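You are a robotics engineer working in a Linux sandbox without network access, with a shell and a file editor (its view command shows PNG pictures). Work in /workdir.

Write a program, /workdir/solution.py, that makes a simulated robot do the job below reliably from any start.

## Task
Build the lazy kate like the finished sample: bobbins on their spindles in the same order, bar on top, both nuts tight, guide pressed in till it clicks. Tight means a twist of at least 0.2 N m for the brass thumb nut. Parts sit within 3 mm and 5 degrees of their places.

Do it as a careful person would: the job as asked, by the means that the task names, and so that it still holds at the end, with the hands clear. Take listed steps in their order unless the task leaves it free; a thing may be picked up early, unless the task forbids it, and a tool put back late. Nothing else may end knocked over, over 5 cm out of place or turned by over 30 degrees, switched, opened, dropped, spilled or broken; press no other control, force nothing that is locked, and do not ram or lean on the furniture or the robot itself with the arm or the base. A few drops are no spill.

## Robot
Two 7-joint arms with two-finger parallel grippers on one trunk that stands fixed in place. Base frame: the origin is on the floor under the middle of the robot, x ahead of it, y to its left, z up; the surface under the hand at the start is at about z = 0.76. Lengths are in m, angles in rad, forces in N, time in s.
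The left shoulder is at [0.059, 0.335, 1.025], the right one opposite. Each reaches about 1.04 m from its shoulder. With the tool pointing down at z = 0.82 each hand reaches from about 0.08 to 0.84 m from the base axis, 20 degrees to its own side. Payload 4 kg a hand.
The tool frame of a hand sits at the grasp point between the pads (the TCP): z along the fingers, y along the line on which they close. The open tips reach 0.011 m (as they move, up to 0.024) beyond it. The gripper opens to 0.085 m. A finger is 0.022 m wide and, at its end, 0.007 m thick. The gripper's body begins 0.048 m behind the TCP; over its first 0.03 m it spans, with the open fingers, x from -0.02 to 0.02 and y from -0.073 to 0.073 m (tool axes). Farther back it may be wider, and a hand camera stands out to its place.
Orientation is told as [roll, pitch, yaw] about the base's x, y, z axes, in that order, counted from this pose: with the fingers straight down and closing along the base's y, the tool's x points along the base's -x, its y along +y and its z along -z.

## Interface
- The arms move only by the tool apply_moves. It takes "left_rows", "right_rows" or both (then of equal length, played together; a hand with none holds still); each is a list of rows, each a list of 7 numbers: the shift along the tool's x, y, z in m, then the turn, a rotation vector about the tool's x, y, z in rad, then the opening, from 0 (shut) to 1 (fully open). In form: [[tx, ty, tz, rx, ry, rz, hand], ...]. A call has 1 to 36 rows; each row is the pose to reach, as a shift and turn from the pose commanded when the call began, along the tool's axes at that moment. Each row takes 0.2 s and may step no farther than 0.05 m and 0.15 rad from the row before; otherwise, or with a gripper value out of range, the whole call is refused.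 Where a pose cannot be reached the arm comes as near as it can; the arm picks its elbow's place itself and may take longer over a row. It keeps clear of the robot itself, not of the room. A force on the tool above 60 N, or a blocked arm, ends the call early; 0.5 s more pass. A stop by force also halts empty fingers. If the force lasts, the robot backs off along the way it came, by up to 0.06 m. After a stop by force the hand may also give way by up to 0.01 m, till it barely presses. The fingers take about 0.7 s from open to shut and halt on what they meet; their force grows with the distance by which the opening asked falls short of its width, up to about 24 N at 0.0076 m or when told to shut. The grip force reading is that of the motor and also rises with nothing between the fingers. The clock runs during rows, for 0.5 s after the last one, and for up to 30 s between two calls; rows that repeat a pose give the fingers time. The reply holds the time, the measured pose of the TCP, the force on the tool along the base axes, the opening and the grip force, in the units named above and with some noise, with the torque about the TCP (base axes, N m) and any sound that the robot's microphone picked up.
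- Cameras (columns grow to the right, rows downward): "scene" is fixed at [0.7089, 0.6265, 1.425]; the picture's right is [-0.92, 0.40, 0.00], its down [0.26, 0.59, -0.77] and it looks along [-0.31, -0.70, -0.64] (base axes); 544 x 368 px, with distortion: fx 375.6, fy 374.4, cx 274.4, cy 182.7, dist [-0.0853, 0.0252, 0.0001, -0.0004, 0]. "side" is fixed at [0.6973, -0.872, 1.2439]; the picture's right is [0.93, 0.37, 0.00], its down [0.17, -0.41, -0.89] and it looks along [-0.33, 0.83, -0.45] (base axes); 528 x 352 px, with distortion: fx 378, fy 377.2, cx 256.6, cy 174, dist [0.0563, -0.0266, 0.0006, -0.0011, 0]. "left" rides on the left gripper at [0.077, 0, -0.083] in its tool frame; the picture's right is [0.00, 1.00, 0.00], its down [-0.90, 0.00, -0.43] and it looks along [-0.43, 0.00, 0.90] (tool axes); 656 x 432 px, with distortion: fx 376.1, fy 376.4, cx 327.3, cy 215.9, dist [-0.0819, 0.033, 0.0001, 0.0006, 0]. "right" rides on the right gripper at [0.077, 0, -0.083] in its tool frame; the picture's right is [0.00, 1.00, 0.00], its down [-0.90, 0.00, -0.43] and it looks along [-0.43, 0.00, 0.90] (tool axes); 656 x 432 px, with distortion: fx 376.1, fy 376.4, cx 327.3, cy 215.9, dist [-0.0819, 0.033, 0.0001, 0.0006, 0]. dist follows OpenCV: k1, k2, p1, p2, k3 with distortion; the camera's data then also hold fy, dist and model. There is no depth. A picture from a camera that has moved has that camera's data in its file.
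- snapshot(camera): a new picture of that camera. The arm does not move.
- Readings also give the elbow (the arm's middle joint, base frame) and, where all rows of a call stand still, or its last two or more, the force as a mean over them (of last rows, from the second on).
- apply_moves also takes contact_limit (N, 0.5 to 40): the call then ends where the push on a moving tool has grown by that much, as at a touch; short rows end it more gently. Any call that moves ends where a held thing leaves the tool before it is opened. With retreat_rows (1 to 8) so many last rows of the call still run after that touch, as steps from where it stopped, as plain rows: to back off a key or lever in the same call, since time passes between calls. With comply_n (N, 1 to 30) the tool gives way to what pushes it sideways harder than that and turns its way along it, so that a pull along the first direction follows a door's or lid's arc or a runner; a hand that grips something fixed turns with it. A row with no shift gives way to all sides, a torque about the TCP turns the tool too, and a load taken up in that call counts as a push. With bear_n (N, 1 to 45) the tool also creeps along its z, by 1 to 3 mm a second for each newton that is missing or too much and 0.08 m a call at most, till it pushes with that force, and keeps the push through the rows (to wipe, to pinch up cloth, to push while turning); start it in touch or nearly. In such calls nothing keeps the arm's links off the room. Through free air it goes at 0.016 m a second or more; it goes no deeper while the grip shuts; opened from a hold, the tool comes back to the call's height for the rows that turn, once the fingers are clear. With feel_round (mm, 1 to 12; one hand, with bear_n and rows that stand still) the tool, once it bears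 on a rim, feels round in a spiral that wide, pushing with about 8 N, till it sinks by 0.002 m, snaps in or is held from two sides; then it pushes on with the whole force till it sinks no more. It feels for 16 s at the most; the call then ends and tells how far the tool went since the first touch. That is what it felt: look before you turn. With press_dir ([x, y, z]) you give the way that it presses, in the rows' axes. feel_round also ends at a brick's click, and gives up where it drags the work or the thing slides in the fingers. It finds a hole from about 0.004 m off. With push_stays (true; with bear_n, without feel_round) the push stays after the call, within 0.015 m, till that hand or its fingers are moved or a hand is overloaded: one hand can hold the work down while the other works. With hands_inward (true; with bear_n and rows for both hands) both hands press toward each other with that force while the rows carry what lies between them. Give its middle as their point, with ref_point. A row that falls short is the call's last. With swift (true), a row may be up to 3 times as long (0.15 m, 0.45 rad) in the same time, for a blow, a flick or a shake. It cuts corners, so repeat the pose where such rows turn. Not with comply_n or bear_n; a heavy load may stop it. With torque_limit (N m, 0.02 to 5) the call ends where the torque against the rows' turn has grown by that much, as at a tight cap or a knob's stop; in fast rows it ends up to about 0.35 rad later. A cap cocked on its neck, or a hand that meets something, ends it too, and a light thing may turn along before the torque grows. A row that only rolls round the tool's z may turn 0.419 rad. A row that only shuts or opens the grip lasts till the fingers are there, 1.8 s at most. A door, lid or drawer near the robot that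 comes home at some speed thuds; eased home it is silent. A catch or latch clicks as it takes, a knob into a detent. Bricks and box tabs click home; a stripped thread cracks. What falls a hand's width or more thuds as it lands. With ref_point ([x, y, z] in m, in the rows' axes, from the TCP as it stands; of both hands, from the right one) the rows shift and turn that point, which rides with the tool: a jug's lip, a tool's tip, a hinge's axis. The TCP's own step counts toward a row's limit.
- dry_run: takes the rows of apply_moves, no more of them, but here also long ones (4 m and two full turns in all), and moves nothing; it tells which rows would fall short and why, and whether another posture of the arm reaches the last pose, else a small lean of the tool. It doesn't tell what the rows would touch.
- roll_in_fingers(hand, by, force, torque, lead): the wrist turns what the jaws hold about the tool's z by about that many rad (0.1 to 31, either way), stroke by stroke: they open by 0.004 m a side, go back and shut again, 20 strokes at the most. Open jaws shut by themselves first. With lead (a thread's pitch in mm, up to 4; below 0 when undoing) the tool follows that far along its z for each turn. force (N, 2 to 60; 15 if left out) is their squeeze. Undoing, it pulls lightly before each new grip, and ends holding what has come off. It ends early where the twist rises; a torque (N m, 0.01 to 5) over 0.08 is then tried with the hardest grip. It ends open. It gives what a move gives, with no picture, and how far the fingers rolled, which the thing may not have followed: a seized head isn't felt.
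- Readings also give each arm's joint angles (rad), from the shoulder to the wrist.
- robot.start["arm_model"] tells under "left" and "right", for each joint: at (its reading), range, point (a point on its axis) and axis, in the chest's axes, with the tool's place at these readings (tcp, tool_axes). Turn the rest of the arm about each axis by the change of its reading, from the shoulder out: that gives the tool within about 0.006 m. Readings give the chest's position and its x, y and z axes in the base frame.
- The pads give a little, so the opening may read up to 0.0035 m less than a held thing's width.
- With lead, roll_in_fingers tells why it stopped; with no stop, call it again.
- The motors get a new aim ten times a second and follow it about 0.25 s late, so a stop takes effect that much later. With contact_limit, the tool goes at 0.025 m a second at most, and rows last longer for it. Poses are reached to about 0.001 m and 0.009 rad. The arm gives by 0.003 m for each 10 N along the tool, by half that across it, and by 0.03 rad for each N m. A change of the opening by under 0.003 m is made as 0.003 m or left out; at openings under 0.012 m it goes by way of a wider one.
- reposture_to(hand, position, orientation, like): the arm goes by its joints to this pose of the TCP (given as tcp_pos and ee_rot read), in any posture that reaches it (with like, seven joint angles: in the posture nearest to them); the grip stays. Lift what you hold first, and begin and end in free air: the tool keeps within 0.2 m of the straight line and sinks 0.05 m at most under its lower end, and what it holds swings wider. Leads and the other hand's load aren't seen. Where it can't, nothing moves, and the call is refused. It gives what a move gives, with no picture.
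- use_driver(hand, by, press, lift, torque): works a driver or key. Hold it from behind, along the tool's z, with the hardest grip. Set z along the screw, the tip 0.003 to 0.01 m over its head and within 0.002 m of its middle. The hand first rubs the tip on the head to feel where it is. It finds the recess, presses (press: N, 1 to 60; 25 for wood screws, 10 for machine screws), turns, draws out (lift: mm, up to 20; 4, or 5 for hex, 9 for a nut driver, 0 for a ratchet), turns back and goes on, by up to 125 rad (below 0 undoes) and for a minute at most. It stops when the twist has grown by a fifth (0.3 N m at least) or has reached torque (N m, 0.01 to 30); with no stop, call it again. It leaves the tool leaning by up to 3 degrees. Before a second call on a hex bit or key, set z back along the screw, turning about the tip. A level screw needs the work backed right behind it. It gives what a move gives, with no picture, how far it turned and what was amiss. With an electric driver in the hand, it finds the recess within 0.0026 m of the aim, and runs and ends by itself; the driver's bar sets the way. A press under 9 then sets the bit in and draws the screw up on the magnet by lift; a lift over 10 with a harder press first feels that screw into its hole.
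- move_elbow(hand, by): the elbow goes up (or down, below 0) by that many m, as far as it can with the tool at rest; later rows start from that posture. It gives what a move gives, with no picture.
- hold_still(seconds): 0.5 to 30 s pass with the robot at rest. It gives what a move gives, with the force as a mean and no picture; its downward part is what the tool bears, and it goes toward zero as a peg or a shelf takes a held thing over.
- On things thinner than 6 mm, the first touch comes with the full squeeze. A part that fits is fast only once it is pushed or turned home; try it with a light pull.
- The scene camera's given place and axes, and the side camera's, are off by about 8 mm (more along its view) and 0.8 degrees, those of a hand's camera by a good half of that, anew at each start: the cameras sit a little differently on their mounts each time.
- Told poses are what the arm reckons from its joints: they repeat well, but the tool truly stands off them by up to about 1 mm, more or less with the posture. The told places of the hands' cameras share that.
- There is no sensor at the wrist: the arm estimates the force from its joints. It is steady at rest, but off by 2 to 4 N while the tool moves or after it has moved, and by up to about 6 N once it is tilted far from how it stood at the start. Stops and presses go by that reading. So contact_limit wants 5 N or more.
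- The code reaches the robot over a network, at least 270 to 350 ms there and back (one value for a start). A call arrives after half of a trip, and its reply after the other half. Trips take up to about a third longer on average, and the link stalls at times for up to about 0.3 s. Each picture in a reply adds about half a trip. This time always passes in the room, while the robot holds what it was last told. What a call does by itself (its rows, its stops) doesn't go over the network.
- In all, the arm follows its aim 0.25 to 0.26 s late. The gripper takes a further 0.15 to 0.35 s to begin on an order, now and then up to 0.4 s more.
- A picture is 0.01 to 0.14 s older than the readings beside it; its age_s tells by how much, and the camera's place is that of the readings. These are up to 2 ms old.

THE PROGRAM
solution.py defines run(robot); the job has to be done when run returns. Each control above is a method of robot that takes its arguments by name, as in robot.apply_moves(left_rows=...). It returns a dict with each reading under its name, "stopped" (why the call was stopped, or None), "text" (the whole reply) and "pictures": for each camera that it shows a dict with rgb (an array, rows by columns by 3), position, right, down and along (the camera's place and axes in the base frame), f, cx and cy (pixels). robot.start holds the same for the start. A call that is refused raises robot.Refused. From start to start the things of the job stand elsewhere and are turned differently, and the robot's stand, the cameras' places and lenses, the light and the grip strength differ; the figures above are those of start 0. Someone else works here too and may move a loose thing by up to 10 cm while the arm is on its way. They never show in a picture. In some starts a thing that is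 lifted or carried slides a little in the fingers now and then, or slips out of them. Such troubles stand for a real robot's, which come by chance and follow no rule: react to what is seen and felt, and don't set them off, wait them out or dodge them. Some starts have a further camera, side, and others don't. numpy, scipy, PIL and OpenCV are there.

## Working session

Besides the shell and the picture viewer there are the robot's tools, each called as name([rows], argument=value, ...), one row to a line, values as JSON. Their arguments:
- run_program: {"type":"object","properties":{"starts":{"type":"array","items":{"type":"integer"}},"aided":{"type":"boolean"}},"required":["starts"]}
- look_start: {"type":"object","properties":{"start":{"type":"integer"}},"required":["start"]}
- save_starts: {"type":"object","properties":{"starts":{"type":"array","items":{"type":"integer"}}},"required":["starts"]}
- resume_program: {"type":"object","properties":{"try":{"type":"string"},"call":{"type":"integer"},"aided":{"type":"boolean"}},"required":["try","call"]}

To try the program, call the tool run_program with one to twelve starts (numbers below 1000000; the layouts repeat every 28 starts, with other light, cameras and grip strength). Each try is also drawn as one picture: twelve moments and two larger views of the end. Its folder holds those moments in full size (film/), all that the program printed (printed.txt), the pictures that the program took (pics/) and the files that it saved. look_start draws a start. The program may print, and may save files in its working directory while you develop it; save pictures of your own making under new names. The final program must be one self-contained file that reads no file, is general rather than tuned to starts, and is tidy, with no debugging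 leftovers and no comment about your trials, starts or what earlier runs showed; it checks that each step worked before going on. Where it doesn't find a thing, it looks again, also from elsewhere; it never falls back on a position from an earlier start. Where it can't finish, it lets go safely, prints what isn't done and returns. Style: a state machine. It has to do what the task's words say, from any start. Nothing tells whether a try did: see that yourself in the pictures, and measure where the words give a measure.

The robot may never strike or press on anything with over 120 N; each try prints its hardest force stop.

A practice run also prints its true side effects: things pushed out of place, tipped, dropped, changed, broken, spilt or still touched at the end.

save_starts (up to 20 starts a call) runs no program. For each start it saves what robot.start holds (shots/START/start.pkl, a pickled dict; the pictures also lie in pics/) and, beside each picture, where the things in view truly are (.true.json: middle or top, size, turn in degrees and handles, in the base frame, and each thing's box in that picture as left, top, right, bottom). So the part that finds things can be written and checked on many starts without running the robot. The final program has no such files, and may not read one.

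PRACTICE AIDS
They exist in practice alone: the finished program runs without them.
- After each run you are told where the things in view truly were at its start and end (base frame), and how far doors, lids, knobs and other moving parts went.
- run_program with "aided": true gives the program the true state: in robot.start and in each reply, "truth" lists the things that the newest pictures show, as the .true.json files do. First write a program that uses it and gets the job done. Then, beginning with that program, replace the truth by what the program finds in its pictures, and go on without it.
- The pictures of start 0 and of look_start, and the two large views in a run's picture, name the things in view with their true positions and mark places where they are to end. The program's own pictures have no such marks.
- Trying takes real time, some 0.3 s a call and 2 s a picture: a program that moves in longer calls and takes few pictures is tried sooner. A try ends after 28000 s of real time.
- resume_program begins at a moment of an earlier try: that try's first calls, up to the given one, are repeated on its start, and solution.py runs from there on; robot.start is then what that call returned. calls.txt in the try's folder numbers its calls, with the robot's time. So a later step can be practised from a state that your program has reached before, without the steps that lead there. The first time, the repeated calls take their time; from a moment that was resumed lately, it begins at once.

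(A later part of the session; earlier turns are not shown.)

View /workdir/tmp/m.png

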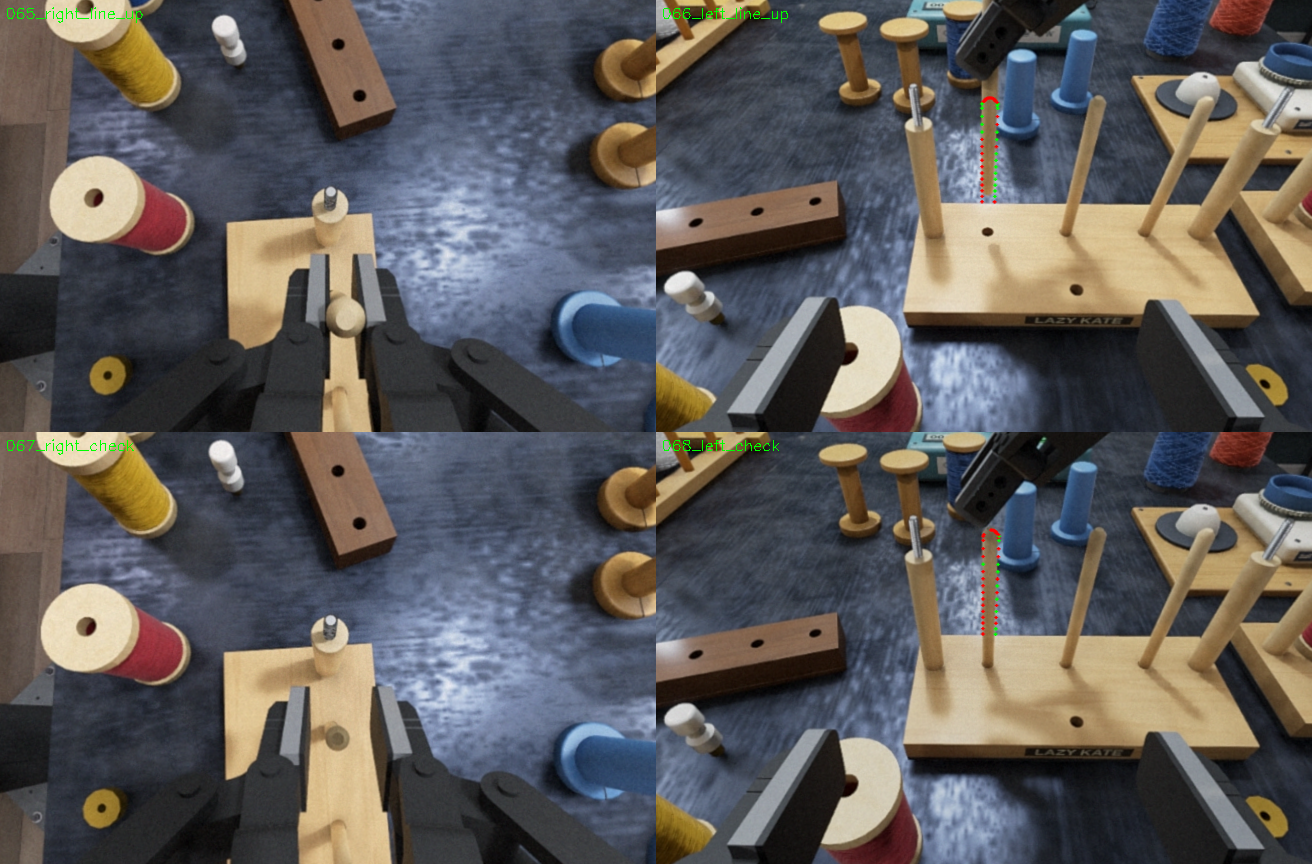

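```bash
cd /workdir && ls -la . dev tmp | head -100 && wc -l dev/p*.py && cat dev/build.sh && cat dev/p1_core.py dev/p2_shapes.py
```

```text
.:
total 112
drwxr-xr-x  9 agent agent  4096 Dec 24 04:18 .
drwxr-xr-x 22 root  root   4096 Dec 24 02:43 ..
drwxr-xr-x  2 agent agent  4096 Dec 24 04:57 __pycache__
drwxr-xr-x  2 agent agent  4096 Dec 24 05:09 dev
drwxr-xr-x  2 agent agent  4096 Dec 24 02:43 pics
drwxr-xr-x 28 agent agent  4096 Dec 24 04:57 runs
drwxr-xr-x 33 agent agent  4096 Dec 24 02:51 shots
-rw-r--r--  1 agent agent 69951 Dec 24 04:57 solution.py
drwxr-xr-x  3 agent agent  4096 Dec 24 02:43 start0
drwxr-xr-x  2 agent agent  4096 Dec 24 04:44 tmp
-rw-r--r--  1 agent agent   528 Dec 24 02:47 tools.py

dev:
total 136
drwxr-xr-x 2 agent agent  4096 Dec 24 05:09 .
drwxr-xr-x 9 agent agent  4096 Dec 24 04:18 ..
-rw-r--r-- 1 agent agent  1743 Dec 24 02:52 base0.py
-rwxr-xr-x 1 agent agent   431 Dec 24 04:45 build.sh
-rw-r--r-- 1 agent agent  1274 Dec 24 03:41 exp1.py
-rw-r--r-- 1 agent agent  1764 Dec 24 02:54 geo.py
-rw-r--r-- 1 agent agent  2616 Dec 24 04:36 lib.py
-rw-r--r-- 1 agent agent   693 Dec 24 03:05 mont.py
-rw-r--r-- 1 agent agent   699 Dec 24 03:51 mont2.py
-rw-r--r-- 1 agent agent  2630 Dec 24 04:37 p1_core.py
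-rw-r--r-- 1 agent agent  8226 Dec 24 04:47 p2_shapes.py
-rw-r--r-- 1 agent agent 12788 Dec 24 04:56 p3_vision.py
-rw-r--r-- 1 agent agent  6553 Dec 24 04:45 p4_arm.py
-rw-r--r-- 1 agent agent  9691 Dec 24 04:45 p5_plan.py
-rw-r--r-- 1 agent agent 10334 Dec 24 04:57 p6_bench.py
-rw-r--r-- 1 agent agent 13793 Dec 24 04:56 p7_task.py
-rw-r--r-- 1 agent agent   215 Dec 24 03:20 pr.sh
-rw-r--r-- 1 agent agent   453 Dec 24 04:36 show.py
-rw-r--r-- 1 agent agent   482 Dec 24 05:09 showseat.py
-rw-r--r-- 1 agent agent  5769 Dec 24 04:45 z_log.py

tmp:
total 19144
drwxr-xr-x 2 agent agent    4096 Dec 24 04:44 .
drwxr-xr-x 9 agent agent    4096 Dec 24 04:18 ..
-rw-r--r-- 1 agent agent 1628833 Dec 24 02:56 a.png
-rw-r--r-- 1 agent agent    1458 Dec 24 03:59 a.py
-rw-r--r-- 1 agent agent 1225985 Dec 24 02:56 b.png
-rw-r--r-- 1 agent agent    1450 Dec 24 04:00 b.py
-rw-r--r-- 1 agent agent    2279 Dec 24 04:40 c.py
-rw-r--r-- 1 agent agent    4905 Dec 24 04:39 cal.pkl
-rw-r--r-- 1 agent agent     779 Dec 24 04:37 cal.py
-rw-r--r-- 1 agent agent    1004 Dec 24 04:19 d.py
-rw-r--r-- 1 agent agent     176 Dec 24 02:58 d_right0.npy
-rw-r--r-- 1 agent agent     949 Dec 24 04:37 e.py
-rw-r--r-- 1 agent agent    1095 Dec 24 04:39 f.py
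-rw-r--r-- 1 agent agent    1185 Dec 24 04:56 g.py
-rw-r--r-- 1 agent agent     941 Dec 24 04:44 h.py
-rw-r--r-- 1 agent agent 1515471 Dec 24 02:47 left.png
-rw-r--r-- 1 agent agent 1554441 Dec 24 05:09 m.png
-rw-r--r-- 1 agent agent 3845564 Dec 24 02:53 m0.png
-rw-r--r-- 1 agent agent 3321166 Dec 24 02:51 m1.png
-rw-r--r-- 1 agent agent 2868010 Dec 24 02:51 m2.png
-rw-r--r-- 1 agent agent     733 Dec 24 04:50 o0
-rw-r--r-- 1 agent agent     740 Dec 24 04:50 o1
-rw-r--r-- 1 agent agent   12460 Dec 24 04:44 p3_old.py
-rw-r--r-- 1 agent agent 1297399 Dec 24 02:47 right.png
-rw-r--r-- 1 agent agent    1430 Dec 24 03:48 run.py
-rw-r--r-- 1 agent agent    2850 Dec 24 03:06 run_a.py
-rw-r--r-- 1 agent agent 1279603 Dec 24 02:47 scene.png
-rw-r--r-- 1 agent agent  959442 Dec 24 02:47 side.png
  112 dev/p1_core.py
  164 dev/p2_shapes.py
  248 dev/p3_vision.py
  148 dev/p4_arm.py
  196 dev/p5_plan.py
  196 dev/p6_bench.py
  303 dev/p7_task.py
 1367 total
#!/bin/bash
# build.sh [final] [extra file]
cd /workdir
cat dev/p[1-9]_*.py > solution.py
if [ "$1" != final ]; then
  echo; echo "STATES = $(sed -n '/# -------- states/,/^def run/p' dev/p7_task.py | grep -oP '^    def \K\w+' | grep -v -e seated_pose -e in_view | python -c 'import sys; print(sys.stdin.read().split())')" >> solution.py
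  cat dev/z_log.py $2 >> solution.py
fi
python -m py_compile solution.py && wc -l solution.py
"""Builds the lazy kate: spindles, bobbins, top bar, thumb nuts and thread guide."""
import functools
import itertools
from collections import namedtuple

import cv2
import numpy as np
from scipy.spatial.transform import Rotation

# ---------------------------------------------------------------- dimensions (m)

TABLE = 0.760
BOARD = 0.0295
POST, STUD = 0.1075, 0.1345
PITCH, STUD_SPAN, GUIDE_AHEAD = 0.068, 0.115, 0.058
STAND = 0.032

FULL_OPENING = 0.085
UPPER_ARM, FOREARM, WRIST_TO_TCP = 0.4207, 0.3145, 0.3095
CAMERA_PLACE, CAMERA_PITCH = np.array([0.077, 0.0, -0.083]), 0.445

UP = np.array([0.0, 0.0, 1.0])

Pose = namedtuple("Pose", "p R")


class StepFailed(Exception):
    """A step did not have the effect that it should have."""


# ---------------------------------------------------------------- geometry

def norm(v):
    return np.linalg.norm(v, axis=-1)


def unit(v):
    return v / np.maximum(norm(v), 1e-12)[..., None]


def wrap(angle):
    return (angle + np.pi) % (2 * np.pi) - np.pi


def turn(vector):
    return Rotation.from_rotvec(vector).as_matrix()


def turn_of(R):
    return Rotation.from_matrix(R).as_rotvec()


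def heading(angle):
    return np.array([np.cos(angle), np.sin(angle), 0.0])


def bearing(v):
    return float(np.arctan2(v[1], v[0]))


def at_height(p, z):
    return np.array([p[0], p[1], z])


def to_world(pose, points):
    return pose.p + np.asarray(points) @ pose.R.T


def to_local(pose, points):
    return (points - pose.p) @ pose.R


def compose(a, b):
    return Pose(to_world(a, b.p), a.R @ b.R)


def inverse(a):
    return Pose(-a.p @ a.R, a.R.T)


def shifted(pose, shift):
    return Pose(pose.p + shift, pose.R)


def nudged(pose, twist):
    return Pose(pose.p + twist[:3], turn(twist[3:]) @ pose.R)


def turned_about(pose, point, vector):
    R = turn(vector)
    return Pose(point + R @ (pose.p - point), R @ pose.R)


def tool_axes(azimuth, tilt):
    """Fingers pointing down and, by tilt, towards azimuth; jaws level, camera on the upper side."""
    ahead = heading(azimuth)
    x = np.cos(tilt) * ahead + np.sin(tilt) * UP
    z = np.sin(tilt) * ahead - np.cos(tilt) * UP
    return np.column_stack([x, np.cross(z, x), z])


def between(a, b, step, angle_step):
    """Poses after a up to b, evenly spaced."""
    w = turn_of(b.R @ a.R.T)
    n = max(1, int(np.ceil(max(norm(b.p - a.p) / step, norm(w) / angle_step))))
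    return [Pose(a.p + (b.p - a.p) * k / n, turn(w * k / n) @ a.R) for k in range(1, n + 1)]


def along_route(route, step, angle_step):
    return [pose for a, b in zip(route, route[1:]) for pose in between(a, b, step, angle_step)]


# ---------------------------------------------------------------- shapes

CLOTH, DARK, PINE, BEECH = (70, 78, 100), (60, 35, 20), (240, 212, 160), (220, 188, 130)
BROWN, CREAM, BRASS, WHITE = (175, 115, 80), (245, 232, 210), (215, 180, 70), (235, 232, 228)
STEEL, UNKNOWN = (170, 165, 160), (np.nan, np.nan, np.nan)


class Solid:
    """A box, or a cylinder along z, in the axes of the thing that it belongs to."""

    def __init__(self, low, high, colour, is_round):
        self.centre, self.half = np.add(high, low) / 2, np.abs(np.subtract(high, low)) / 2
        self.colour, self.is_round = np.array(colour, float), is_round

    def distance(self, points):
        q = np.abs(points - self.centre)
        if self.is_round:
            q = np.stack([np.hypot(q[..., 0], q[..., 1]), q[..., 2]], -1) - self.half[1:]
        else:
            q = q - self.half
        return norm(np.maximum(q, 0.0)) + np.minimum(q.max(-1), 0.0)

    def entry(self, origin, rays):
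        """How far each ray (a column) runs before it enters; inf where it misses."""
        o = origin - self.centre
        with np.errstate(all="ignore"):
            a, b = (-self.half - o)[:, None] / rays, (self.half - o)[:, None] / rays
            near, far = np.minimum(a, b), np.maximum(a, b)
            if self.is_round:
                across = rays[0] ** 2 + rays[1] ** 2
                middle = -(o[:2] @ rays[:2]) / across
                span = np.sqrt(middle ** 2 - (o[:2] @ o[:2] - self.half[0] ** 2) / across)
                near[0], far[0] = middle - span, middle + span
            near, far = near.max(0), far.min(0)
            return np.where((near <= far) & (near > 0), near, np.inf)

    def edges(self, eye, spacing):
        """Points and directions on every line that may show as an outline from the eye."""
        def line(middle, axis):
            n = int(np.clip(2 * self.half[axis] / spacing, 1, 24))
            along = np.eye(3)[axis]
            return middle + np.outer((2 * np.arange(n) + 1 - n) / n * self.half[axis], along), np.tile(along, (n, 1))

        if self.is_round:
            r, offset = self.half[0], eye - self.centre
            angles = np.linspace(0, 2 * np.pi, int(np.clip(2 * np.pi * r / spacing, 16, 48)), endpoint=False)
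            ring = np.stack([np.cos(angles), np.sin(angles), 0 * angles], 1)
            ends = (-1, 1) if self.half[2] > 1e-4 else (0,)
            lines = [(r * ring + end * self.half[2] * UP, np.cross(UP, ring)) for end in ends]
            if norm(offset[:2]) > r and len(ends) > 1:
                graze = np.arccos(r / norm(offset[:2]))
                lines += [line(r * heading(bearing(offset) + side * graze), 2) for side in (-1, 1)]
        elif self.half[2] > 1e-4:
            lines = [line(self.half * np.roll([0, a, b], axis), axis)
                     for axis in range(3) for a in (-1, 1) for b in (-1, 1)]
        else:
            lines = [line(self.half * np.eye(3)[1 - axis] * side, axis) for axis in range(2) for side in (-1, 1)]
        return np.vstack([p for p, _ in lines]) + self.centre, np.vstack([d for _, d in lines])

    def surface(self, spacing):
        ticks = [np.linspace(-1, 1, int(np.ceil(2 * h / spacing)) + 1) for h in self.half]
        grid = np.stack(np.meshgrid(*ticks), -1).reshape(-1, 3)
        grid = grid[np.abs(grid).max(1) == 1]
        if self.is_round:
            grid[:, :2] = unit(grid[:, :2]) * np.abs(grid[:, :2]).max(1, keepdims=True)
        return self.centre + grid * self.half


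def block(x, y, z, colour=UNKNOWN):
    return Solid(*zip(x, y, z), colour, False)


def slab(x, y, thickness, colour):
    """A board whose top alone has a known colour, as its sides may lie in any shade."""
    return [block(x, y, (-1e-4, 0.0), colour), block(x, y, (-thickness, -1e-4))]


def rod(radius, z, colour=UNKNOWN, x=0.0, y=0.0):
    return Solid((x - radius, y - radius, z[0]), (x + radius, y + radius, z[1]), colour, True)


def hole(radius, z, x=0.0, y=0.0):
    return rod(radius, (z - 5e-5, z + 5e-5), DARK, x, y)


SLOTS = (-PITCH, 0.0, PITCH)
STUDS = (-STUD_SPAN, STUD_SPAN)
STAND_SLOTS = (-0.075, -0.025, 0.025, 0.075)
FRAME = [*slab((-0.078, 0.035), (-0.13, 0.13), 0.025, PINE), *[rod(0.0091, (0.0, POST), BEECH, y=y) for y in STUDS]]
SHAPES = {
    "base": [*FRAME, *[rod(0.003, (POST, STUD), STEEL, y=y) for y in STUDS],
             *[hole(0.0048, 0.0, y=y) for y in SLOTS], hole(0.0048, 0.0, x=-GUIDE_AHEAD)],
    "sample": [*FRAME, rod(0.0095, (0.0, 0.04), WHITE, x=-GUIDE_AHEAD),
               block((-0.013, 0.013), (-0.13, 0.13), (POST, POST + 0.014), BROWN),
               *[rod(0.0135, (POST + 0.014, POST + 0.03), BRASS, y=y) for y in STUDS],
               block((0.0, 0.025), (-0.075, 0.075), (POST + 0.014, 0.16)),
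               *[rod(0.026, (0.0, 0.098), y=y) for y in SLOTS]],
    "stand": slab((-0.025, 0.025), (-0.095, 0.095), STAND, BROWN),
    "spindle": [rod(0.005, (-0.0715, 0.0715), BEECH), rod(0.003, (-0.074, 0.074), BEECH)],
    "bobbin": [rod(0.026, (0.039, 0.049), CREAM), rod(0.026, (-0.049, -0.039), CREAM),
               rod(0.0235, (-0.039, 0.039)), hole(0.006, 0.049), hole(0.006, -0.049)],
    "bar": [block((-0.013, 0.013), (-0.13, 0.13), (-0.007, 0.007), BROWN),
            *[hole(0.006, z, y=y) for y in SLOTS for z in (-0.007, 0.007)],
            *[hole(0.0038, z, y=y) for y in STUDS for z in (-0.007, 0.007)]],
    "nut": [rod(0.0133, (-0.004, 0.008), BRASS), rod(0.008, (-0.008, -0.004), BRASS),
            hole(0.003, 0.008), hole(0.003, -0.008)],
    "guide": [rod(0.0095, (0.012, 0.028), WHITE), rod(0.0095, (-0.012, 0.001), WHITE),
              rod(0.006, (0.001, 0.012), WHITE), rod(0.005, (-0.026, -0.012), BRASS),
              rod(0.003, (-0.028, -0.026), BRASS)],
}


def finger_reach(width):
    """How far the fingertips stand beyond the TCP."""
    return 0.024 + 0.057 * (np.sqrt(1 - (width / 0.114 - 0.1) ** 2) - 0.995)


def gripper_shape(width):
    tip, gap = finger_reach(width), width / 2
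    shape = [block((-0.02, 0.02), (-0.037, 0.037), (-0.105, -0.048)), rod(0.0375, (-0.14, -0.105)),
             rod(0.046, (-WRIST_TO_TCP, -0.14)), block((-0.055, -0.035), (-0.018, 0.018), (-0.125, -0.085)),
             block((0.062, 0.097), (-0.02, 0.02), (-0.125, -0.088)),
             block((0.04, 0.08), (-0.045, 0.045), (-0.165, -0.14))]
    for side in (-1, 1):
        shape += [block((-0.011, 0.011), (side * gap, side * (gap + 0.0075)), (tip - 0.02, tip)),
                  block((-0.011, 0.011), (side * gap, side * (gap + 0.0125)), (tip - 0.0375, tip - 0.02)),
                  block((-0.0135, 0.0135), (side * gap, side * (gap + 0.03)), (tip - 0.06, tip - 0.033)),
                  block((-0.0195, 0.0195), (side * 0.012, side * (0.062 + width / 6)), (-0.09, -0.044))]
    return shape


class Thing:
    """Something with a shape and a place."""

    def __init__(self, kind, pose, solids=None):
        self.kind, self.pose = kind, pose
        self.solids = solids or SHAPES[kind]
        self.centres, halves = np.array([[solid.centre, solid.half] for solid in self.solids]).swapaxes(0, 1)
        self.radii, self.radius = norm(halves), norm(np.abs(self.centres) + halves).max()
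        self.thread = None

    def at(self, pose):
        return Thing(self.kind, pose, self.solids)

    def distance(self, points):
        local = to_local(self.pose, points)
        return np.min([s.distance(local) for s in self.solids], axis=0)


def first_hit(things, eye, rays):
    """For each ray the number of the solid that it meets first (-1 for none), and its colour."""
    depth, number, count = np.full(len(rays), np.inf), np.full(len(rays), -1), 0
    for thing in things:
        origin, local = to_local(thing.pose, eye), thing.pose.R.T @ rays.T
        offsets = thing.centres - origin
        aside = norm(offsets) ** 2 - np.maximum((offsets @ local).max(1), 0.0) ** 2
        for i in np.flatnonzero(aside < thing.radii ** 2):
            entry = thing.solids[i].entry(origin, local)
            number[entry < depth] = count + i
            depth = np.minimum(depth, entry)
        count += len(thing.solids)
    return number, np.array([solid.colour for thing in things for solid in thing.solids] + [CLOTH])[number]
```

```bash
cd /workdir && cat dev/p3_vision.py
```

```text
# ---------------------------------------------------------------- pictures

Outline = namedtuple("Outline", "points outward contrast")
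Match = namedtuple("Match", "view outline edge normal found")
Fit = namedtuple("Fit", "pose share witnesses points")
WORK_AREA = ((0.36, 0.90), (-0.66, 0.72))
UPRIGHT, LYING = np.eye(3), turn([0.0, np.pi / 2, 0.0])


def contrast_weights(difference):
    """Channel weights that tell two colours apart and make little of white glare."""
    return unit(difference - 0.5 * difference.mean(-1, keepdims=True))


def outline_of(thing, eye, others, pixel):
    """The thing's colour edges as they show from the eye; pixel is the angle that one pixel spans."""
    spacing = 3 * pixel * norm(thing.pose.p - eye)
    lines = {i: solid.edges(to_local(thing.pose, eye), spacing)
             for i, solid in enumerate(thing.solids) if np.isfinite(solid.colour[0])}
    owner = np.concatenate([np.full(len(points), i) for i, (points, _) in lines.items()])
    points, directions = (np.vstack(field) for field in zip(*lines.values()))
    rays = unit(to_world(thing.pose, points) - eye)
    across = unit(np.cross(rays, directions @ thing.pose.R.T))
    number, colour = first_hit([thing, *others], eye, np.vstack([rays - 0.6 * pixel * across,
                                                                 rays + 0.6 * pixel * across]))
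    mine, colour = number.reshape(2, -1) == owner, colour.reshape(2, -1, 3)
    sign = np.where(mine[0], 1.0, -1.0)[:, None]
    difference = sign * (colour[0] - colour[1])
    keep = (mine[0] != mine[1]) & (np.nan_to_num(norm(difference)) > 70)
    return Outline(points[keep], (sign * across)[keep], contrast_weights(difference[keep]))


class View:
    """One picture of a hand camera, freed of distortion."""

    def __init__(self, picture, mount_error, gripper):
        self.K = np.array([[picture["f"], 0, picture["cx"]], [0, picture["fy"], picture["cy"]], [0, 0, 1.0]])
        self.rgb = cv2.undistort(np.asarray(picture["rgb"]), self.K, np.array(picture["dist"], float))
        self.rgb = self.rgb.astype(np.float32)
        u, _, vt = np.linalg.svd(np.column_stack([picture["right"], picture["down"], picture["along"]]))
        self.told = Pose(np.array(picture["position"], float), u @ vt)
        self.mount_error, self.gripper = mount_error, gripper
        self.pixel = 1 / self.K[0, 0]

    @property
    def camera(self):
        return compose(self.told, Pose(self.mount_error[:3], turn(self.mount_error[3:])))

    def project(self, points):
        q = to_local(self.camera, points) @ self.K.T
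        return q[..., :2] / np.maximum(q[..., 2:], 1e-6)

    def contains(self, uv, margin=2):
        return ((uv >= margin) & (uv < np.array(self.rgb.shape[1::-1]) - 1 - margin)).all(-1)

    def sample(self, uv):
        uv = np.clip(uv, -9, 9999).astype(np.float32)
        return cv2.remap(self.rgb, uv[..., 0], uv[..., 1], cv2.INTER_LINEAR, borderMode=cv2.BORDER_REPLICATE)

    def uncovered(self):
        """Where the picture is not filled by the hand's own fingers."""
        mask = np.ones(self.rgb.shape[:2], np.uint8)
        for solid in self.gripper.solids:
            points = to_world(self.gripper.pose, solid.surface(0.01))
            points = points[to_local(self.camera, points)[:, 2] > 0.02]
            if len(points) > 2:
                cv2.fillConvexPoly(mask, cv2.convexHull(self.project(points).astype(np.int32)), 0)
        return cv2.erode(mask, np.ones((15, 15), np.uint8), borderValue=0)

    def outline(self, thing, others):
        outline = outline_of(thing, self.camera.p, [self.gripper, *others], self.pixel)
        seen = self.contains(self.project(to_world(thing.pose, outline.points)))
        return Outline(*[field[seen] for field in outline])

    def find_edges(self, pose, outline, reach):
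        """Searches across the outline; gives the edge points, their normals and which were found."""
        uv = self.project(to_world(pose, outline.points))
        normal = unit((outline.outward @ self.camera.R)[:, :2])
        steps = np.arange(-reach - 1.0, reach + 1.1, 0.5)
        along = np.array([-1.5, 0.0, 1.5])[:, None, None, None] * (normal[:, ::-1] * [1, -1])[:, None]
        grid = (uv[:, None] + steps[:, None] * normal[:, None] + along).reshape(-1, len(steps), 2)
        level = np.einsum("knsc,nc->kns", self.sample(grid).reshape(3, len(uv), -1, 3), outline.contrast)
        slopes = level[..., :-2] - level[..., 2:]
        slope = slopes.mean(0)
        a, b, c = slope[:, :-2], slope[:, 1:-1], slope[:, 2:]
        offset = steps[2:-2] + 0.25 * (a - c) / np.minimum(a - 2 * b + c, -1e-6)
        straight = slopes.min(0)[:, 1:-1] > 0.45 * b
        merit = np.where((b >= a) & (b > c) & straight & (b > 7), b, 0) * np.exp(-(steps[2:-2] / (reach + 1)) ** 2)
        best = np.arange(len(uv)), merit.argmax(1)
        found = merit[best] > 0
        return uv + np.where(found, offset[best], 0)[:, None] * normal, normal, found


def on_table(shift=0.02, yaw=0.2, height=0.0003, lean=0.001):
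    """Spread of the six ways in which a thing at rest may be off its assumed place."""
    return np.diag([shift, shift, height, lean, lean, yaw])


def match(thing, views, others, reach):
    """For each view that shows the thing: its outline and the edges found for it."""
    matches = []
    for view in views:
        offset = to_local(view.camera, thing.pose.p)
        if offset[2] > 0.02 and view.contains(view.project(thing.pose.p), -thing.radius / view.pixel / norm(offset)):
            outline = view.outline(thing, others)
            if len(outline.points) >= 8:
                matches.append(Match(view, outline, *view.find_edges(thing.pose, outline, reach)))
    return matches


def misfit(pose, m):
    """Pixels by which the outline misses each found edge, and their change with a shift and turn of the thing."""
    points, normal, camera = to_world(pose, m.outline.points[m.found]), m.normal[m.found], m.view.camera
    q = to_local(camera, points)
    slope = np.column_stack([normal, -(normal * q[:, :2]).sum(1) / q[:, 2]]) / (m.view.pixel * q[:, 2:]) @ camera.R.T
    return (((m.view.project(points) - m.edge[m.found]) * normal).sum(1),
            np.hstack([slope, np.cross(points - pose.p, slope)]))


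def improve(x, misses, scale):
    """A few robust Gauss-Newton steps; misses(x) gives for each view the misses and their change with x."""
    for _ in range(5):
        stiffness, pull = np.eye(len(x)), -x
        for miss, change in misses(x):
            weight = 1 / (1 + (miss / scale) ** 2) ** 2 / (0.1 + len(miss) / 200)
            stiffness, pull = stiffness + change.T * weight @ change, pull - change.T @ (weight * miss)
        x = x + np.linalg.solve(stiffness, pull)
    return x


def judge(pose, matches, tolerance):
    """The share of the outline that is borne out, where views that bear out little count less."""
    good = np.array([(np.abs(misfit(pose, m)[0]) < tolerance).sum() for m in matches])
    points = np.array([len(m.found) for m in matches])
    witness = good > 0.45 * points
    weight = np.where(witness | (len(matches) < 3), 1.0, 0.5)
    return Fit(pose, weight @ good / max(30, weight @ points), int(witness.sum()), points.sum())


def fit(thing, views, others, freedom, reaches=(6, 4, 3, 2)):
    """Moves the thing's outline onto the pictures' edges, along the columns of freedom."""
    def place(x):
        return nudged(thing.pose, freedom @ x)

    def misses(x):
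        return [(miss, change @ freedom) for miss, change in (misfit(place(x), m) for m in matches)]

    x, drawn_at = np.zeros(freedom.shape[1]), None
    for reach in reaches:
        if drawn_at is None or norm(freedom @ (x - drawn_at) * [1, 1, 1, 0.1, 0.1, 0.1]) > 0.003:
            matches, drawn_at = match(thing.at(place(x)), views, others, reach), x
        else:
            matches = [Match(m.view, m.outline, *m.view.find_edges(place(x), m.outline, reach)) for m in matches]
        if sum(m.found.sum() for m in matches) < 8:
            return Fit(thing.pose, 0.0, 0, sum(len(m.found) for m in matches))
        x = improve(x, misses, 0.6 * reach)
    return judge(place(x), matches, 1.2 if len(views) == 1 else 1.8)


def candidates(kind, resting, level, views, area, count):
    """Likely places of a thing at rest, from its outline in the plane of that level."""
    thing = Thing(kind, resting)
    cell = 0.0035 if thing.radius > 0.09 else 0.002
    xs, ys = (np.arange(low, high, cell) for low, high in area)
    plane = np.stack([*np.meshgrid(xs, ys, indexing="ij"), np.full((len(xs), len(ys)), level)], -1)
    weights = contrast_weights(SHAPES[kind][0].colour - CLOTH).astype(np.float32)
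    field, looks = np.zeros((*plane.shape[:2], 2), np.float32), np.zeros(plane.shape[:2], np.float32)
    for view in views:
        uv = view.project(plane).astype(np.float32)
        seen = cv2.remap(view.uncovered, uv, None, cv2.INTER_NEAREST)
        flat = cv2.GaussianBlur(cv2.remap(cv2.blur(view.rgb @ weights, (2, 2)), uv, None, cv2.INTER_LINEAR), (0, 0), 0.8)
        slope = np.stack(np.gradient(flat), -1)
        field += slope / (norm(slope)[..., None] + 6) * seen[..., None]
        looks += seen
    field /= looks[..., None] + 0.7

    outline = outline_of(thing, resting.p + 3 * UP, [], 0.0003)
    points = to_world(resting, outline.points)
    near = np.abs(points[:, 2] - level) < 0.011
    points = (points - resting.p)[near]
    inward = (-outline.outward * np.sign(outline.contrast @ weights)[:, None])[near]
    half = int(norm(points[:, :2]).max() / cell) + 2
    is_round = thing.solids[0].is_round and resting.R[2, 2] ** 2 > 0.5
    span = np.pi if kind in ("base", "sample", "guide", "nut") else np.pi / 2
    yaws = [0.0] if is_round else np.arange(-span, span, min(2.2 / half, 0.2))
    padded = cv2.copyMakeBorder(field, half, half, half, half, cv2.BORDER_CONSTANT)
    best, best_yaw = np.zeros(looks.shape), np.zeros(looks.shape)
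    for yaw in yaws:
        R = turn(yaw * UP)
        cells = np.round(points @ R[:2].T / cell).astype(int) + half
        pattern = np.zeros((2 * half + 1, 2 * half + 1, 2), np.float32)
        np.add.at(pattern, tuple(cells.T), inward @ R[:2].T / len(points))
        score = cv2.matchTemplate(padded, pattern, cv2.TM_CCORR)
        best_yaw[score > best] = yaw
        best = np.maximum(best, score)
    peaks = np.argwhere((best == cv2.dilate(best, np.ones((9, 9), np.uint8))) & (best > 0.12))
    peaks = sorted(map(tuple, peaks), key=lambda peak: -best[peak])[:count]
    return [Pose(at_height(plane[peak], resting.p[2]), turn(best_yaw[peak] * UP) @ resting.R) for peak in peaks]


def fit_singly(base, views):
    """The base fitted in each view by itself, for cameras whose mounts are not known well."""
    return [fit(base, [view], [], on_table(height=0.005, lean=0.01), (14, 7, 3, 2)) for view in views]


def calibrate(mount_error, base, views):
    """Finds how the camera sits on its mount from views of the base; gives the fit of the base."""
    spread, freedom = np.array([0.004, 0.004, 0.006, 0.008, 0.008, 0.008]), on_table(height=0.0007)

    def place(x):
        mount_error[:] = spread * x[:6]
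        return nudged(base.pose, freedom @ x[6:])

    def misses(x):
        pose = place(x)
        for m in matches:
            miss, change = misfit(pose, m)
            shift, spin = change[:, :3], change[:, 3:] + np.cross(pose.p - m.view.camera.p, change[:, :3])
            yield miss, np.hstack([-np.hstack([shift @ m.view.told.R, spin @ m.view.told.R]) * spread, change @ freedom])

    matches = [m for view, found in zip(views, fit_singly(base, views)) if found.share > 0.55
               for m in match(base.at(found.pose), [view], [], 2)]
    if len(matches) < 4:
        return Fit(base.pose, 0.0, 0, 0)
    x = improve(np.append(mount_error / spread, np.zeros(6)), misses, 30.0)
    for scale in (3.0, 1.2, 0.8):
        x = improve(x, misses, scale)
        matches = match(base.at(place(x)), views, [], 2)
    return judge(place(x), matches, 1.0)


def thread_colour(pose, views, others):
    """Share of red, green and blue in the thread of a bobbin that stands or lies there."""
    bobbin, samples = Thing("bobbin", pose), []
    for view in views:
        aims = to_world(pose, bobbin.solids[2].surface(0.008) * [0.7, 0.7, 0.8])
        number, _ = first_hit([bobbin, view.gripper, *others], view.camera.p, unit(aims - view.camera.p))
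        uv = view.project(aims)
        uv = uv[(number == 2) & view.contains(uv)]
        if len(uv):
            samples.append(view.sample(uv[None])[0])
    if sum(map(len, samples)) < 15:
        return None
    colours = np.vstack(samples)
    return np.median(colours / (colours.sum(1, keepdims=True) + 1), axis=0)
```

```bash
cd /workdir && cat dev/p4_arm.py dev/p5_plan.py
```

```text
# ---------------------------------------------------------------- arms

NEAREST, FARTHEST = 0.28, 0.727
READY_JOINTS = [-0.3, 0.0, 0.0, 1.85, 0.0, 0.9, 0.3]
READINGS_ZERO = np.diag([-1.0, 1.0, -1.0])


class Dropped(StepFailed):
    """The held part has left the fingers."""


class Arm:
    """One arm: its readings, the pose last commanded, and moves in base coordinates."""

    def __init__(self, robot, name):
        self.robot, self.name = robot, name
        side = 1.0 if name == "left" else -1.0
        self.shoulder = np.array(robot.start["chest position"]) + [0.06, 0.335 * side, 0.0]
        self.ready = Pose(np.array([0.44, 0.45 * side, 1.10]), tool_axes(0.0, CAMERA_PITCH))
        self.side = side
        self.reading = robot.start
        self.aim, self.opening = self.pose, self.width
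        self.mount_error = np.zeros(6)
        self.held = None
        self.heard = ""
        self.cramped = False

    @property
    def pose(self):
        R = Rotation.from_euler("xyz", self.reading[self.name + "_ee_rot"]).as_matrix()
        return Pose(np.array(self.reading[self.name + "_tcp_pos"]), R @ READINGS_ZERO)

    @property
    def width(self):
        return self.reading[self.name + "_gripper_width"]

    @property
    def force(self):
        return np.array(self.reading[self.name + "_contact_force"])

    @property
    def moment(self):
        return np.array(self.reading[self.name + "_moment"])

    @property
    def gripper(self):
        return Thing("gripper", self.pose, gripper_shape(self.width))

    @property
    def load(self):
        return self.held.at(compose(self.pose, self.held.pose))

    def rows(self, poses):
        hand = float(np.clip(self.opening / FULL_OPENING, 0.0, 1.0))
        p, R = self.aim
        return [[*map(float, (q.p - p) @ R), *map(float, turn_of(R.T @ q.R)), hand] for q in poses]

    def play(self, poses, **options):
        """Runs one row for each pose; tells whether a touch or a twist stopped it."""
        for i in range(0, len(poses), 36):
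            chunk = poses[i:i + 36]
            self.reading = self.robot.apply_moves(**{self.name + "_rows": self.rows(chunk)}, **options)
            stopped, short = self.reading["stopped"], "out of reach" in self.reading["text"]
            self.heard += str(self.reading.get("heard", ""))
            self.aim = self.pose if stopped or short or "bear_n" in options else chunk[-1]
            if self.held and self.opening == 0 and (
                    "left the tool" in str(stopped) or self.width < GRIP_WIDTH[self.held.kind] / 2):
                raise Dropped(f"the {self.held.kind} slipped out of the fingers")
            if short and norm(self.pose.p - chunk[-1].p) + 0.1 * norm(turn_of(self.pose.R @ chunk[-1].R.T)) > 0.004:
                self.cramped = True
                raise StepFailed(f"the {self.name} hand fell short")
            if stopped and not options:
                raise StepFailed(f"the {self.name} hand met something")
            if stopped:
                return True
        return False

    def move(self, goal, step=0.03, **options):
        return self.play(between(self.aim, goal, step, 0.1), **options)

    def travel(self, poses):
        """Goes through free air, and there draws the tracked command to what is measured."""
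        self.play([*poses, poses[-1]])
        error = np.append(self.pose.p - self.aim.p, turn_of(self.pose.R @ self.aim.R.T))
        self.aim = nudged(self.aim, error * (0.5 if norm(error[:3]) < 0.002 else 1.0))

    def settle(self, goal, point):
        """Goes to the goal and corrects until the point, which rides with the tool, stands right."""
        for _ in range(4):
            self.travel(between(self.aim, goal, 0.01, 0.05))
            if norm((to_world(self.pose, to_local(goal, point)) - point)[:2]) < 0.0004:
                break

    def grip(self, opening):
        self.opening = opening
        self.play([self.aim, self.aim])

    def reposture(self):
        angles = Rotation.from_matrix(self.ready.R @ READINGS_ZERO).as_euler("xyz")
        self.reading = self.robot.reposture_to(hand=self.name, position=self.ready.p.tolist(),
                                               orientation=angles.tolist(), like=READY_JOINTS)
        self.aim, self.cramped = self.pose, False

    def look(self):
        picture = self.robot.snapshot(camera=self.name)["pictures"][self.name]
        return View(picture, self.mount_error, self.gripper)

    def can_follow(self, poses):
        return "fall short" not in self.robot.dry_run(**{self.name + "_rows": self.rows(poses)})["text"]

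    def to_wrist(self, pose):
        return pose.p - WRIST_TO_TCP * pose.R[:, 2] - self.shoulder

    def wrist_angles(self, pose):
        """Bend of the wrist and twist of the hand for this pose, with the elbow straight up."""
        reach, line = norm(self.to_wrist(pose)), unit(self.to_wrist(pose))
        hinge = unit(np.cross(UP, line))
        cosine = (reach ** 2 + FOREARM ** 2 - UPPER_ARM ** 2) / (2 * reach * FOREARM)
        forearm = turn(hinge * np.arccos(np.clip(cosine, -1.0, 1.0))) @ line
        y, z = pose.R[:, 1], pose.R[:, 2]
        bend = np.arccos(np.clip(forearm @ z, -1.0, 1.0))
        carried = turn(unit(np.cross(forearm, z)) * bend) @ hinge
        return bend, np.arctan2(np.cross(carried, -y) @ z, -carried @ y)

    def strain(self, pose):
        """How awkward the pose is for this arm; inf where it is out of reach."""
        reach = norm(self.to_wrist(pose))
        if not NEAREST <= reach <= FARTHEST:
            return np.inf
        bend, twist = self.wrist_angles(pose)
        if bend > 1.85 or abs(twist) > 2.6:
            return np.inf
        return 0.12 * twist ** 2 + 15 * max(0.0, reach - 0.67) + 100 * max(0.0, reach - 0.71) + 8 * max(0.0, 0.36 - reach)

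    def within_reach(self, pose, margin=0.0):
        """The pose, shifted level towards or away from the shoulder as far as that is needed."""
        wrist = self.to_wrist(pose)
        level = np.sqrt(max(np.clip(norm(wrist), NEAREST + margin, FARTHEST - margin) ** 2 - wrist[2] ** 2, 0.0))
        return shifted(pose, (level - norm(wrist[:2])) * heading(bearing(wrist)))


def view_pose(target, azimuth, tilt, distance, lead=0.17):
    """Tool pose whose camera has the target at that distance, by the angle lead above its axis."""
    R, slope = tool_axes(azimuth, tilt), tilt - CAMERA_PITCH + lead
    sight = np.sin(slope) * heading(azimuth) - np.cos(slope) * UP
    return Pose(target - distance * sight - R @ CAMERA_PLACE, R)


# ---------------------------------------------------------------- planning

Plan = namedtuple("Plan", "cost arm part_pose opening grasp seated")
GRIP_WIDTH = {"spindle": 0.010, "bobbin": 0.052, "bar": 0.026, "nut": 0.0265, "guide": 0.019}
ENTRY = {"spindle": 0.020, "bobbin": 0.128, "bar": 0.027, "nut": 0.013, "guide": 0.016}
HOVER = 0.007
APPROACH = 0.07
STROKE_STEP = 0.14
ALL_ROUND = np.arange(-np.pi, np.pi, np.pi / 12)
TURNED_OVER = turn([0.0, np.pi, 0.0])


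@functools.lru_cache(maxsize=64)
def gripper_points(width):
    shape = gripper_shape(width)
    return np.vstack([solid.surface(0.014 if i < 6 else 0.007) for i, solid in enumerate(shape)])


def clearance(points, poses, things, enough=0.04):
    """Least distance between the things and points that ride with each of the poses."""
    cloud = np.vstack([to_world(pose, points) for pose in poses])
    least = enough
    for thing in things:
        near = cloud[norm(cloud - thing.pose.p) < thing.radius + least]
        if len(near):
            least = min(least, thing.distance(near).min())
    return least


def crowding(gap):
    return np.inf if gap < 0.0005 else 2.5 * np.exp(-gap / 0.005)


def cheapest(options, further_cost):
    """Of (cost, option) pairs the one whose cost is least once its further cost is added."""
    best = np.inf, None
    for cost, option in sorted(options, key=lambda pair: pair[0]):
        if cost >= best[0]:
            break
        cost += further_cost(option)
        if cost < best[0]:
            best = cost, option
    return best


def is_upright(pose):
    return abs(pose.R[2, 2]) > 0.7


def lowest_point(thing):
    return min(to_world(thing.pose, solid.surface(0.01))[:, 2].min() for solid in thing.solids)


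def grasp_styles(part):
    """Ways to take the part: (cost, the part's pose as counted, pinched point, azimuths, tilt)."""
    pose, kind = part.pose, part.kind
    ends = [pose] if kind in ("guide", "nut") else [pose, Pose(pose.p, pose.R @ TURNED_OVER)]
    if kind == "bar":
        pose = max(ends, key=lambda end: end.R[2, 2])
        for sign, along, tilt in itertools.product((1, -1), (0, 0.034, -0.034, 0.06, -0.06), (0.3, 0.55, 0.75, 0.95)):
            cost = 12 * abs(along) + 1.5 * (tilt - 0.3)
            yield cost, pose, to_world(pose, [0, along, 0]), [bearing(sign * pose.R[:, 1])], tilt
    elif is_upright(pose):
        pose = max(ends, key=lambda end: end.R[2, 2])
        height = {"spindle": 0.044, "bobbin": 0.027, "guide": 0.014, "nut": 0.002}[kind]
        for tilt in (0.2, 0.35, 0.5, 0.62, 0.78):
            yield 2.5 * abs(tilt - (0.35 if kind == "nut" else 0.5)), pose, to_world(pose, height * UP), ALL_ROUND, tilt
    else:
        heights = {"spindle": (0.044, 0.02, 0.06), "bobbin": (0.025,), "guide": (0.014,), "nut": (0.002,)}[kind]
        for pose, height, sign, tilt in itertools.product(ends, heights, (1, -1), (-0.5, -0.3, 0.0, 0.3, 0.5)):
            yield 20 * abs(height - heights[0]), pose, to_world(pose, height * UP), [bearing(sign * pose.R[:, 2])], tilt


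def grasp_pose(part, pinch, azimuth, tilt, floor):
    """Tool pose with the pads on the pinched point and the fingertips just clear of the floor."""
    width = GRIP_WIDTH[part.kind]
    R, tip = tool_axes(azimuth, tilt), finger_reach(width)
    shallow = pinch[2] - floor < 0.015
    pad = np.array([-0.009 * np.sin(tilt), 0.0, tip - 0.005]) if shallow else np.array([0.0, 0.0, tip - 0.018])
    p = pinch - R @ pad
    lowest = p[2] - tip * np.cos(tilt) - 0.011 * abs(np.sin(tilt))
    return Pose(p + max(0.0, floor + min(0.003, 0.15 * width) - lowest) * UP, R)


def seated_poses(kind, in_hand, seat):
    """(cost, tool pose) for each way that the held part may be turned on its seat; the bar may lean a little."""
    if kind != "bar":
        return [(0.0, compose(turned_about(seat, seat.p, spin * UP), inverse(in_hand))) for spin in ALL_ROUND]
    underside = seat.p - 0.007 * UP
    return [(40 * abs(lean), turned_about(compose(turned_about(seat, seat.p, spin * UP), inverse(in_hand)),
                                          underside, lean * seat.R[:, 1]))
            for spin in (0.0, np.pi) for lean in (0.0, 0.025, -0.025, 0.05, -0.05, 0.075, -0.075)]


def release_opening(kind):
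    return GRIP_WIDTH[kind] + (0.007 if kind == "bobbin" else 0.012)


def release_rise(kind, seated, things):
    """How far short of its seat the part is let go, for the fingers to stay clear, and their clearance."""
    points = gripper_points(release_opening(kind))
    gap = -1.0
    for rise in (0.0, 0.015, 0.03, 0.045) if kind == "bobbin" else (0.0,):
        gap = clearance(points, [shifted(seated, z * UP) for z in rise + np.arange(0, 0.08, 0.015)], things)
        if gap > 0.003:
            break
    return rise, gap


def plan_seating(arm, kind, in_hand, seat, things, present=None):
    """The cost and the best tool pose at the seat for a part held like this, with little turn from the present."""
    def first_cost(seated):
        change = norm(turn_of(seated.R @ present.R.T)) if present else 0.0
        return arm.strain(seated) + arm.strain(shifted(seated, (ENTRY[kind] + HOVER) * UP)) + 0.5 * (change > 0.15)

    def further_cost(seated):
        rise, gap = release_rise(kind, seated, things)
        lowest = to_world(seated, gripper_points(release_opening(kind)))[:, 2].min() + rise
        return 30 * rise + crowding(gap) + (np.inf if lowest < TABLE + 0.001 else 0.0)

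    return cheapest([(cost + first_cost(seated), seated) for cost, seated in seated_poses(kind, in_hand, seat)],
                    further_cost)


def plan_transfers(arms, part, seat, things):
    """Ways to take the part from where it is to the seat, the best first."""
    others = [thing for thing in things if thing is not part]
    floor, width = lowest_point(part), GRIP_WIDTH[part.kind]
    plans = []
    for arm in arms:
        for cost, part_pose, pinch, azimuths, tilt in sorted(grasp_styles(part), key=lambda style: style[0]):
            def further_cost(option):
                grasp, opening = option
                way = [shifted(grasp, z * UP) for z in np.linspace(0, APPROACH, 6)]
                points = gripper_points(opening)
                scrapes = to_world(grasp, points)[:, 2].min() < TABLE
                return np.inf if scrapes else crowding(clearance(points, way, others))

            if len(plans) >= 3 and cost > sorted(plan.cost for plan in plans)[2]:
                break
            grasps = [grasp_pose(part, pinch, azimuth, tilt, floor) for azimuth in azimuths]
            strains = [arm.strain(grasp) + arm.strain(shifted(grasp, APPROACH * UP)) for grasp in grasps]
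            taking, best = cheapest([(strain + extra, (grasp, width + margin)) for grasp, strain in zip(grasps, strains)
                                     for margin, extra in ((0.02, 0.0), (0.009, 0.5))], further_cost)
            if best is not None:
                seating, seated = plan_seating(arm, part.kind, compose(inverse(best[0]), part_pose), seat, others)
                if seated is not None:
                    plans.append(Plan(cost + taking + seating, arm, part_pose, best[1], best[0], seated))
    return sorted(plans, key=lambda plan: plan.cost)


def plan_stroke(arm, nut, things):
    """The longest run of tool poses, clockwise round the nut, in which the hand can turn it."""
    points, floor = gripper_points(release_opening("nut")), lowest_point(nut)
    ahead, best = bearing(nut.pose.p - arm.shoulder), []
    for tilt in (0.25, 0.35, 0.45, 0.55):
        poses = [grasp_pose(nut, nut.pose.p + 0.002 * UP, ahead + aside, tilt, floor)
                 for aside in np.arange(1.4, -1.41, -STROKE_STEP)]
        free = [arm.strain(shifted(pose, 0.04 * UP)) < 1.0 and clearance(points, [pose], things) > 0.0015
                for pose in poses]
        for is_free, group in itertools.groupby(zip(free, poses), key=lambda pair: pair[0]):
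            stroke = [pose for _, pose in group]
            if is_free and len(stroke) > len(best) + 1:
                best = stroke
    return best


def plan_route(arm, goal, things):
    """Poses that lead up, across and down to the goal, as low as leaves room to spare."""
    start = arm.aim
    points = gripper_points(round(max(arm.width, arm.opening), 3))
    if arm.held:
        points = np.vstack([points, *[to_world(arm.held.pose, s.surface(0.007)) for s in arm.held.solids]])
    at_ends = min(clearance(points, [pose], things, 0.012) for pose in (start, goal)) - 0.002
    twists = [arm.wrist_angles(pose)[1] for pose in (start, goal)]
    margin = np.clip(min(min(FARTHEST - reach, reach - NEAREST)
                         for reach in (norm(arm.to_wrist(pose)) for pose in (start, goal))), 0.0, 0.02)
    best = -np.inf, None
    for z in np.arange(max(start.p[2], goal.p[2]), 1.22, 0.02):
        tops = [Pose(at_height(pose.p, z), pose.R) for pose in (start, goal)]
        if abs(twists[0] - twists[1]) > 2.4:
            middle = (tops[0].p + tops[1].p) / 2
            tops.insert(1, Pose(middle, tool_axes(bearing(middle - arm.shoulder), 0.6)))
        tops = [arm.within_reach(pose, margin) for pose in tops]
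        legs = [[arm.within_reach(pose, margin) for pose in along_route(leg, 0.016, 0.06)]
                for leg in ([start, tops[0]], tops, [tops[-1], goal])]
        spare = min(clearance(points, legs[1], things) - 0.022, clearance(points, legs[0] + legs[2], things) - at_ends)
        if spare > best[0]:
            best = spare, legs
        if spare >= 0:
            break
    if best[0] < -0.018:
        raise StepFailed("there is no clear way for the hand")
    return [pose for leg in best[1] for pose in leg[::-2][::-1]]
```

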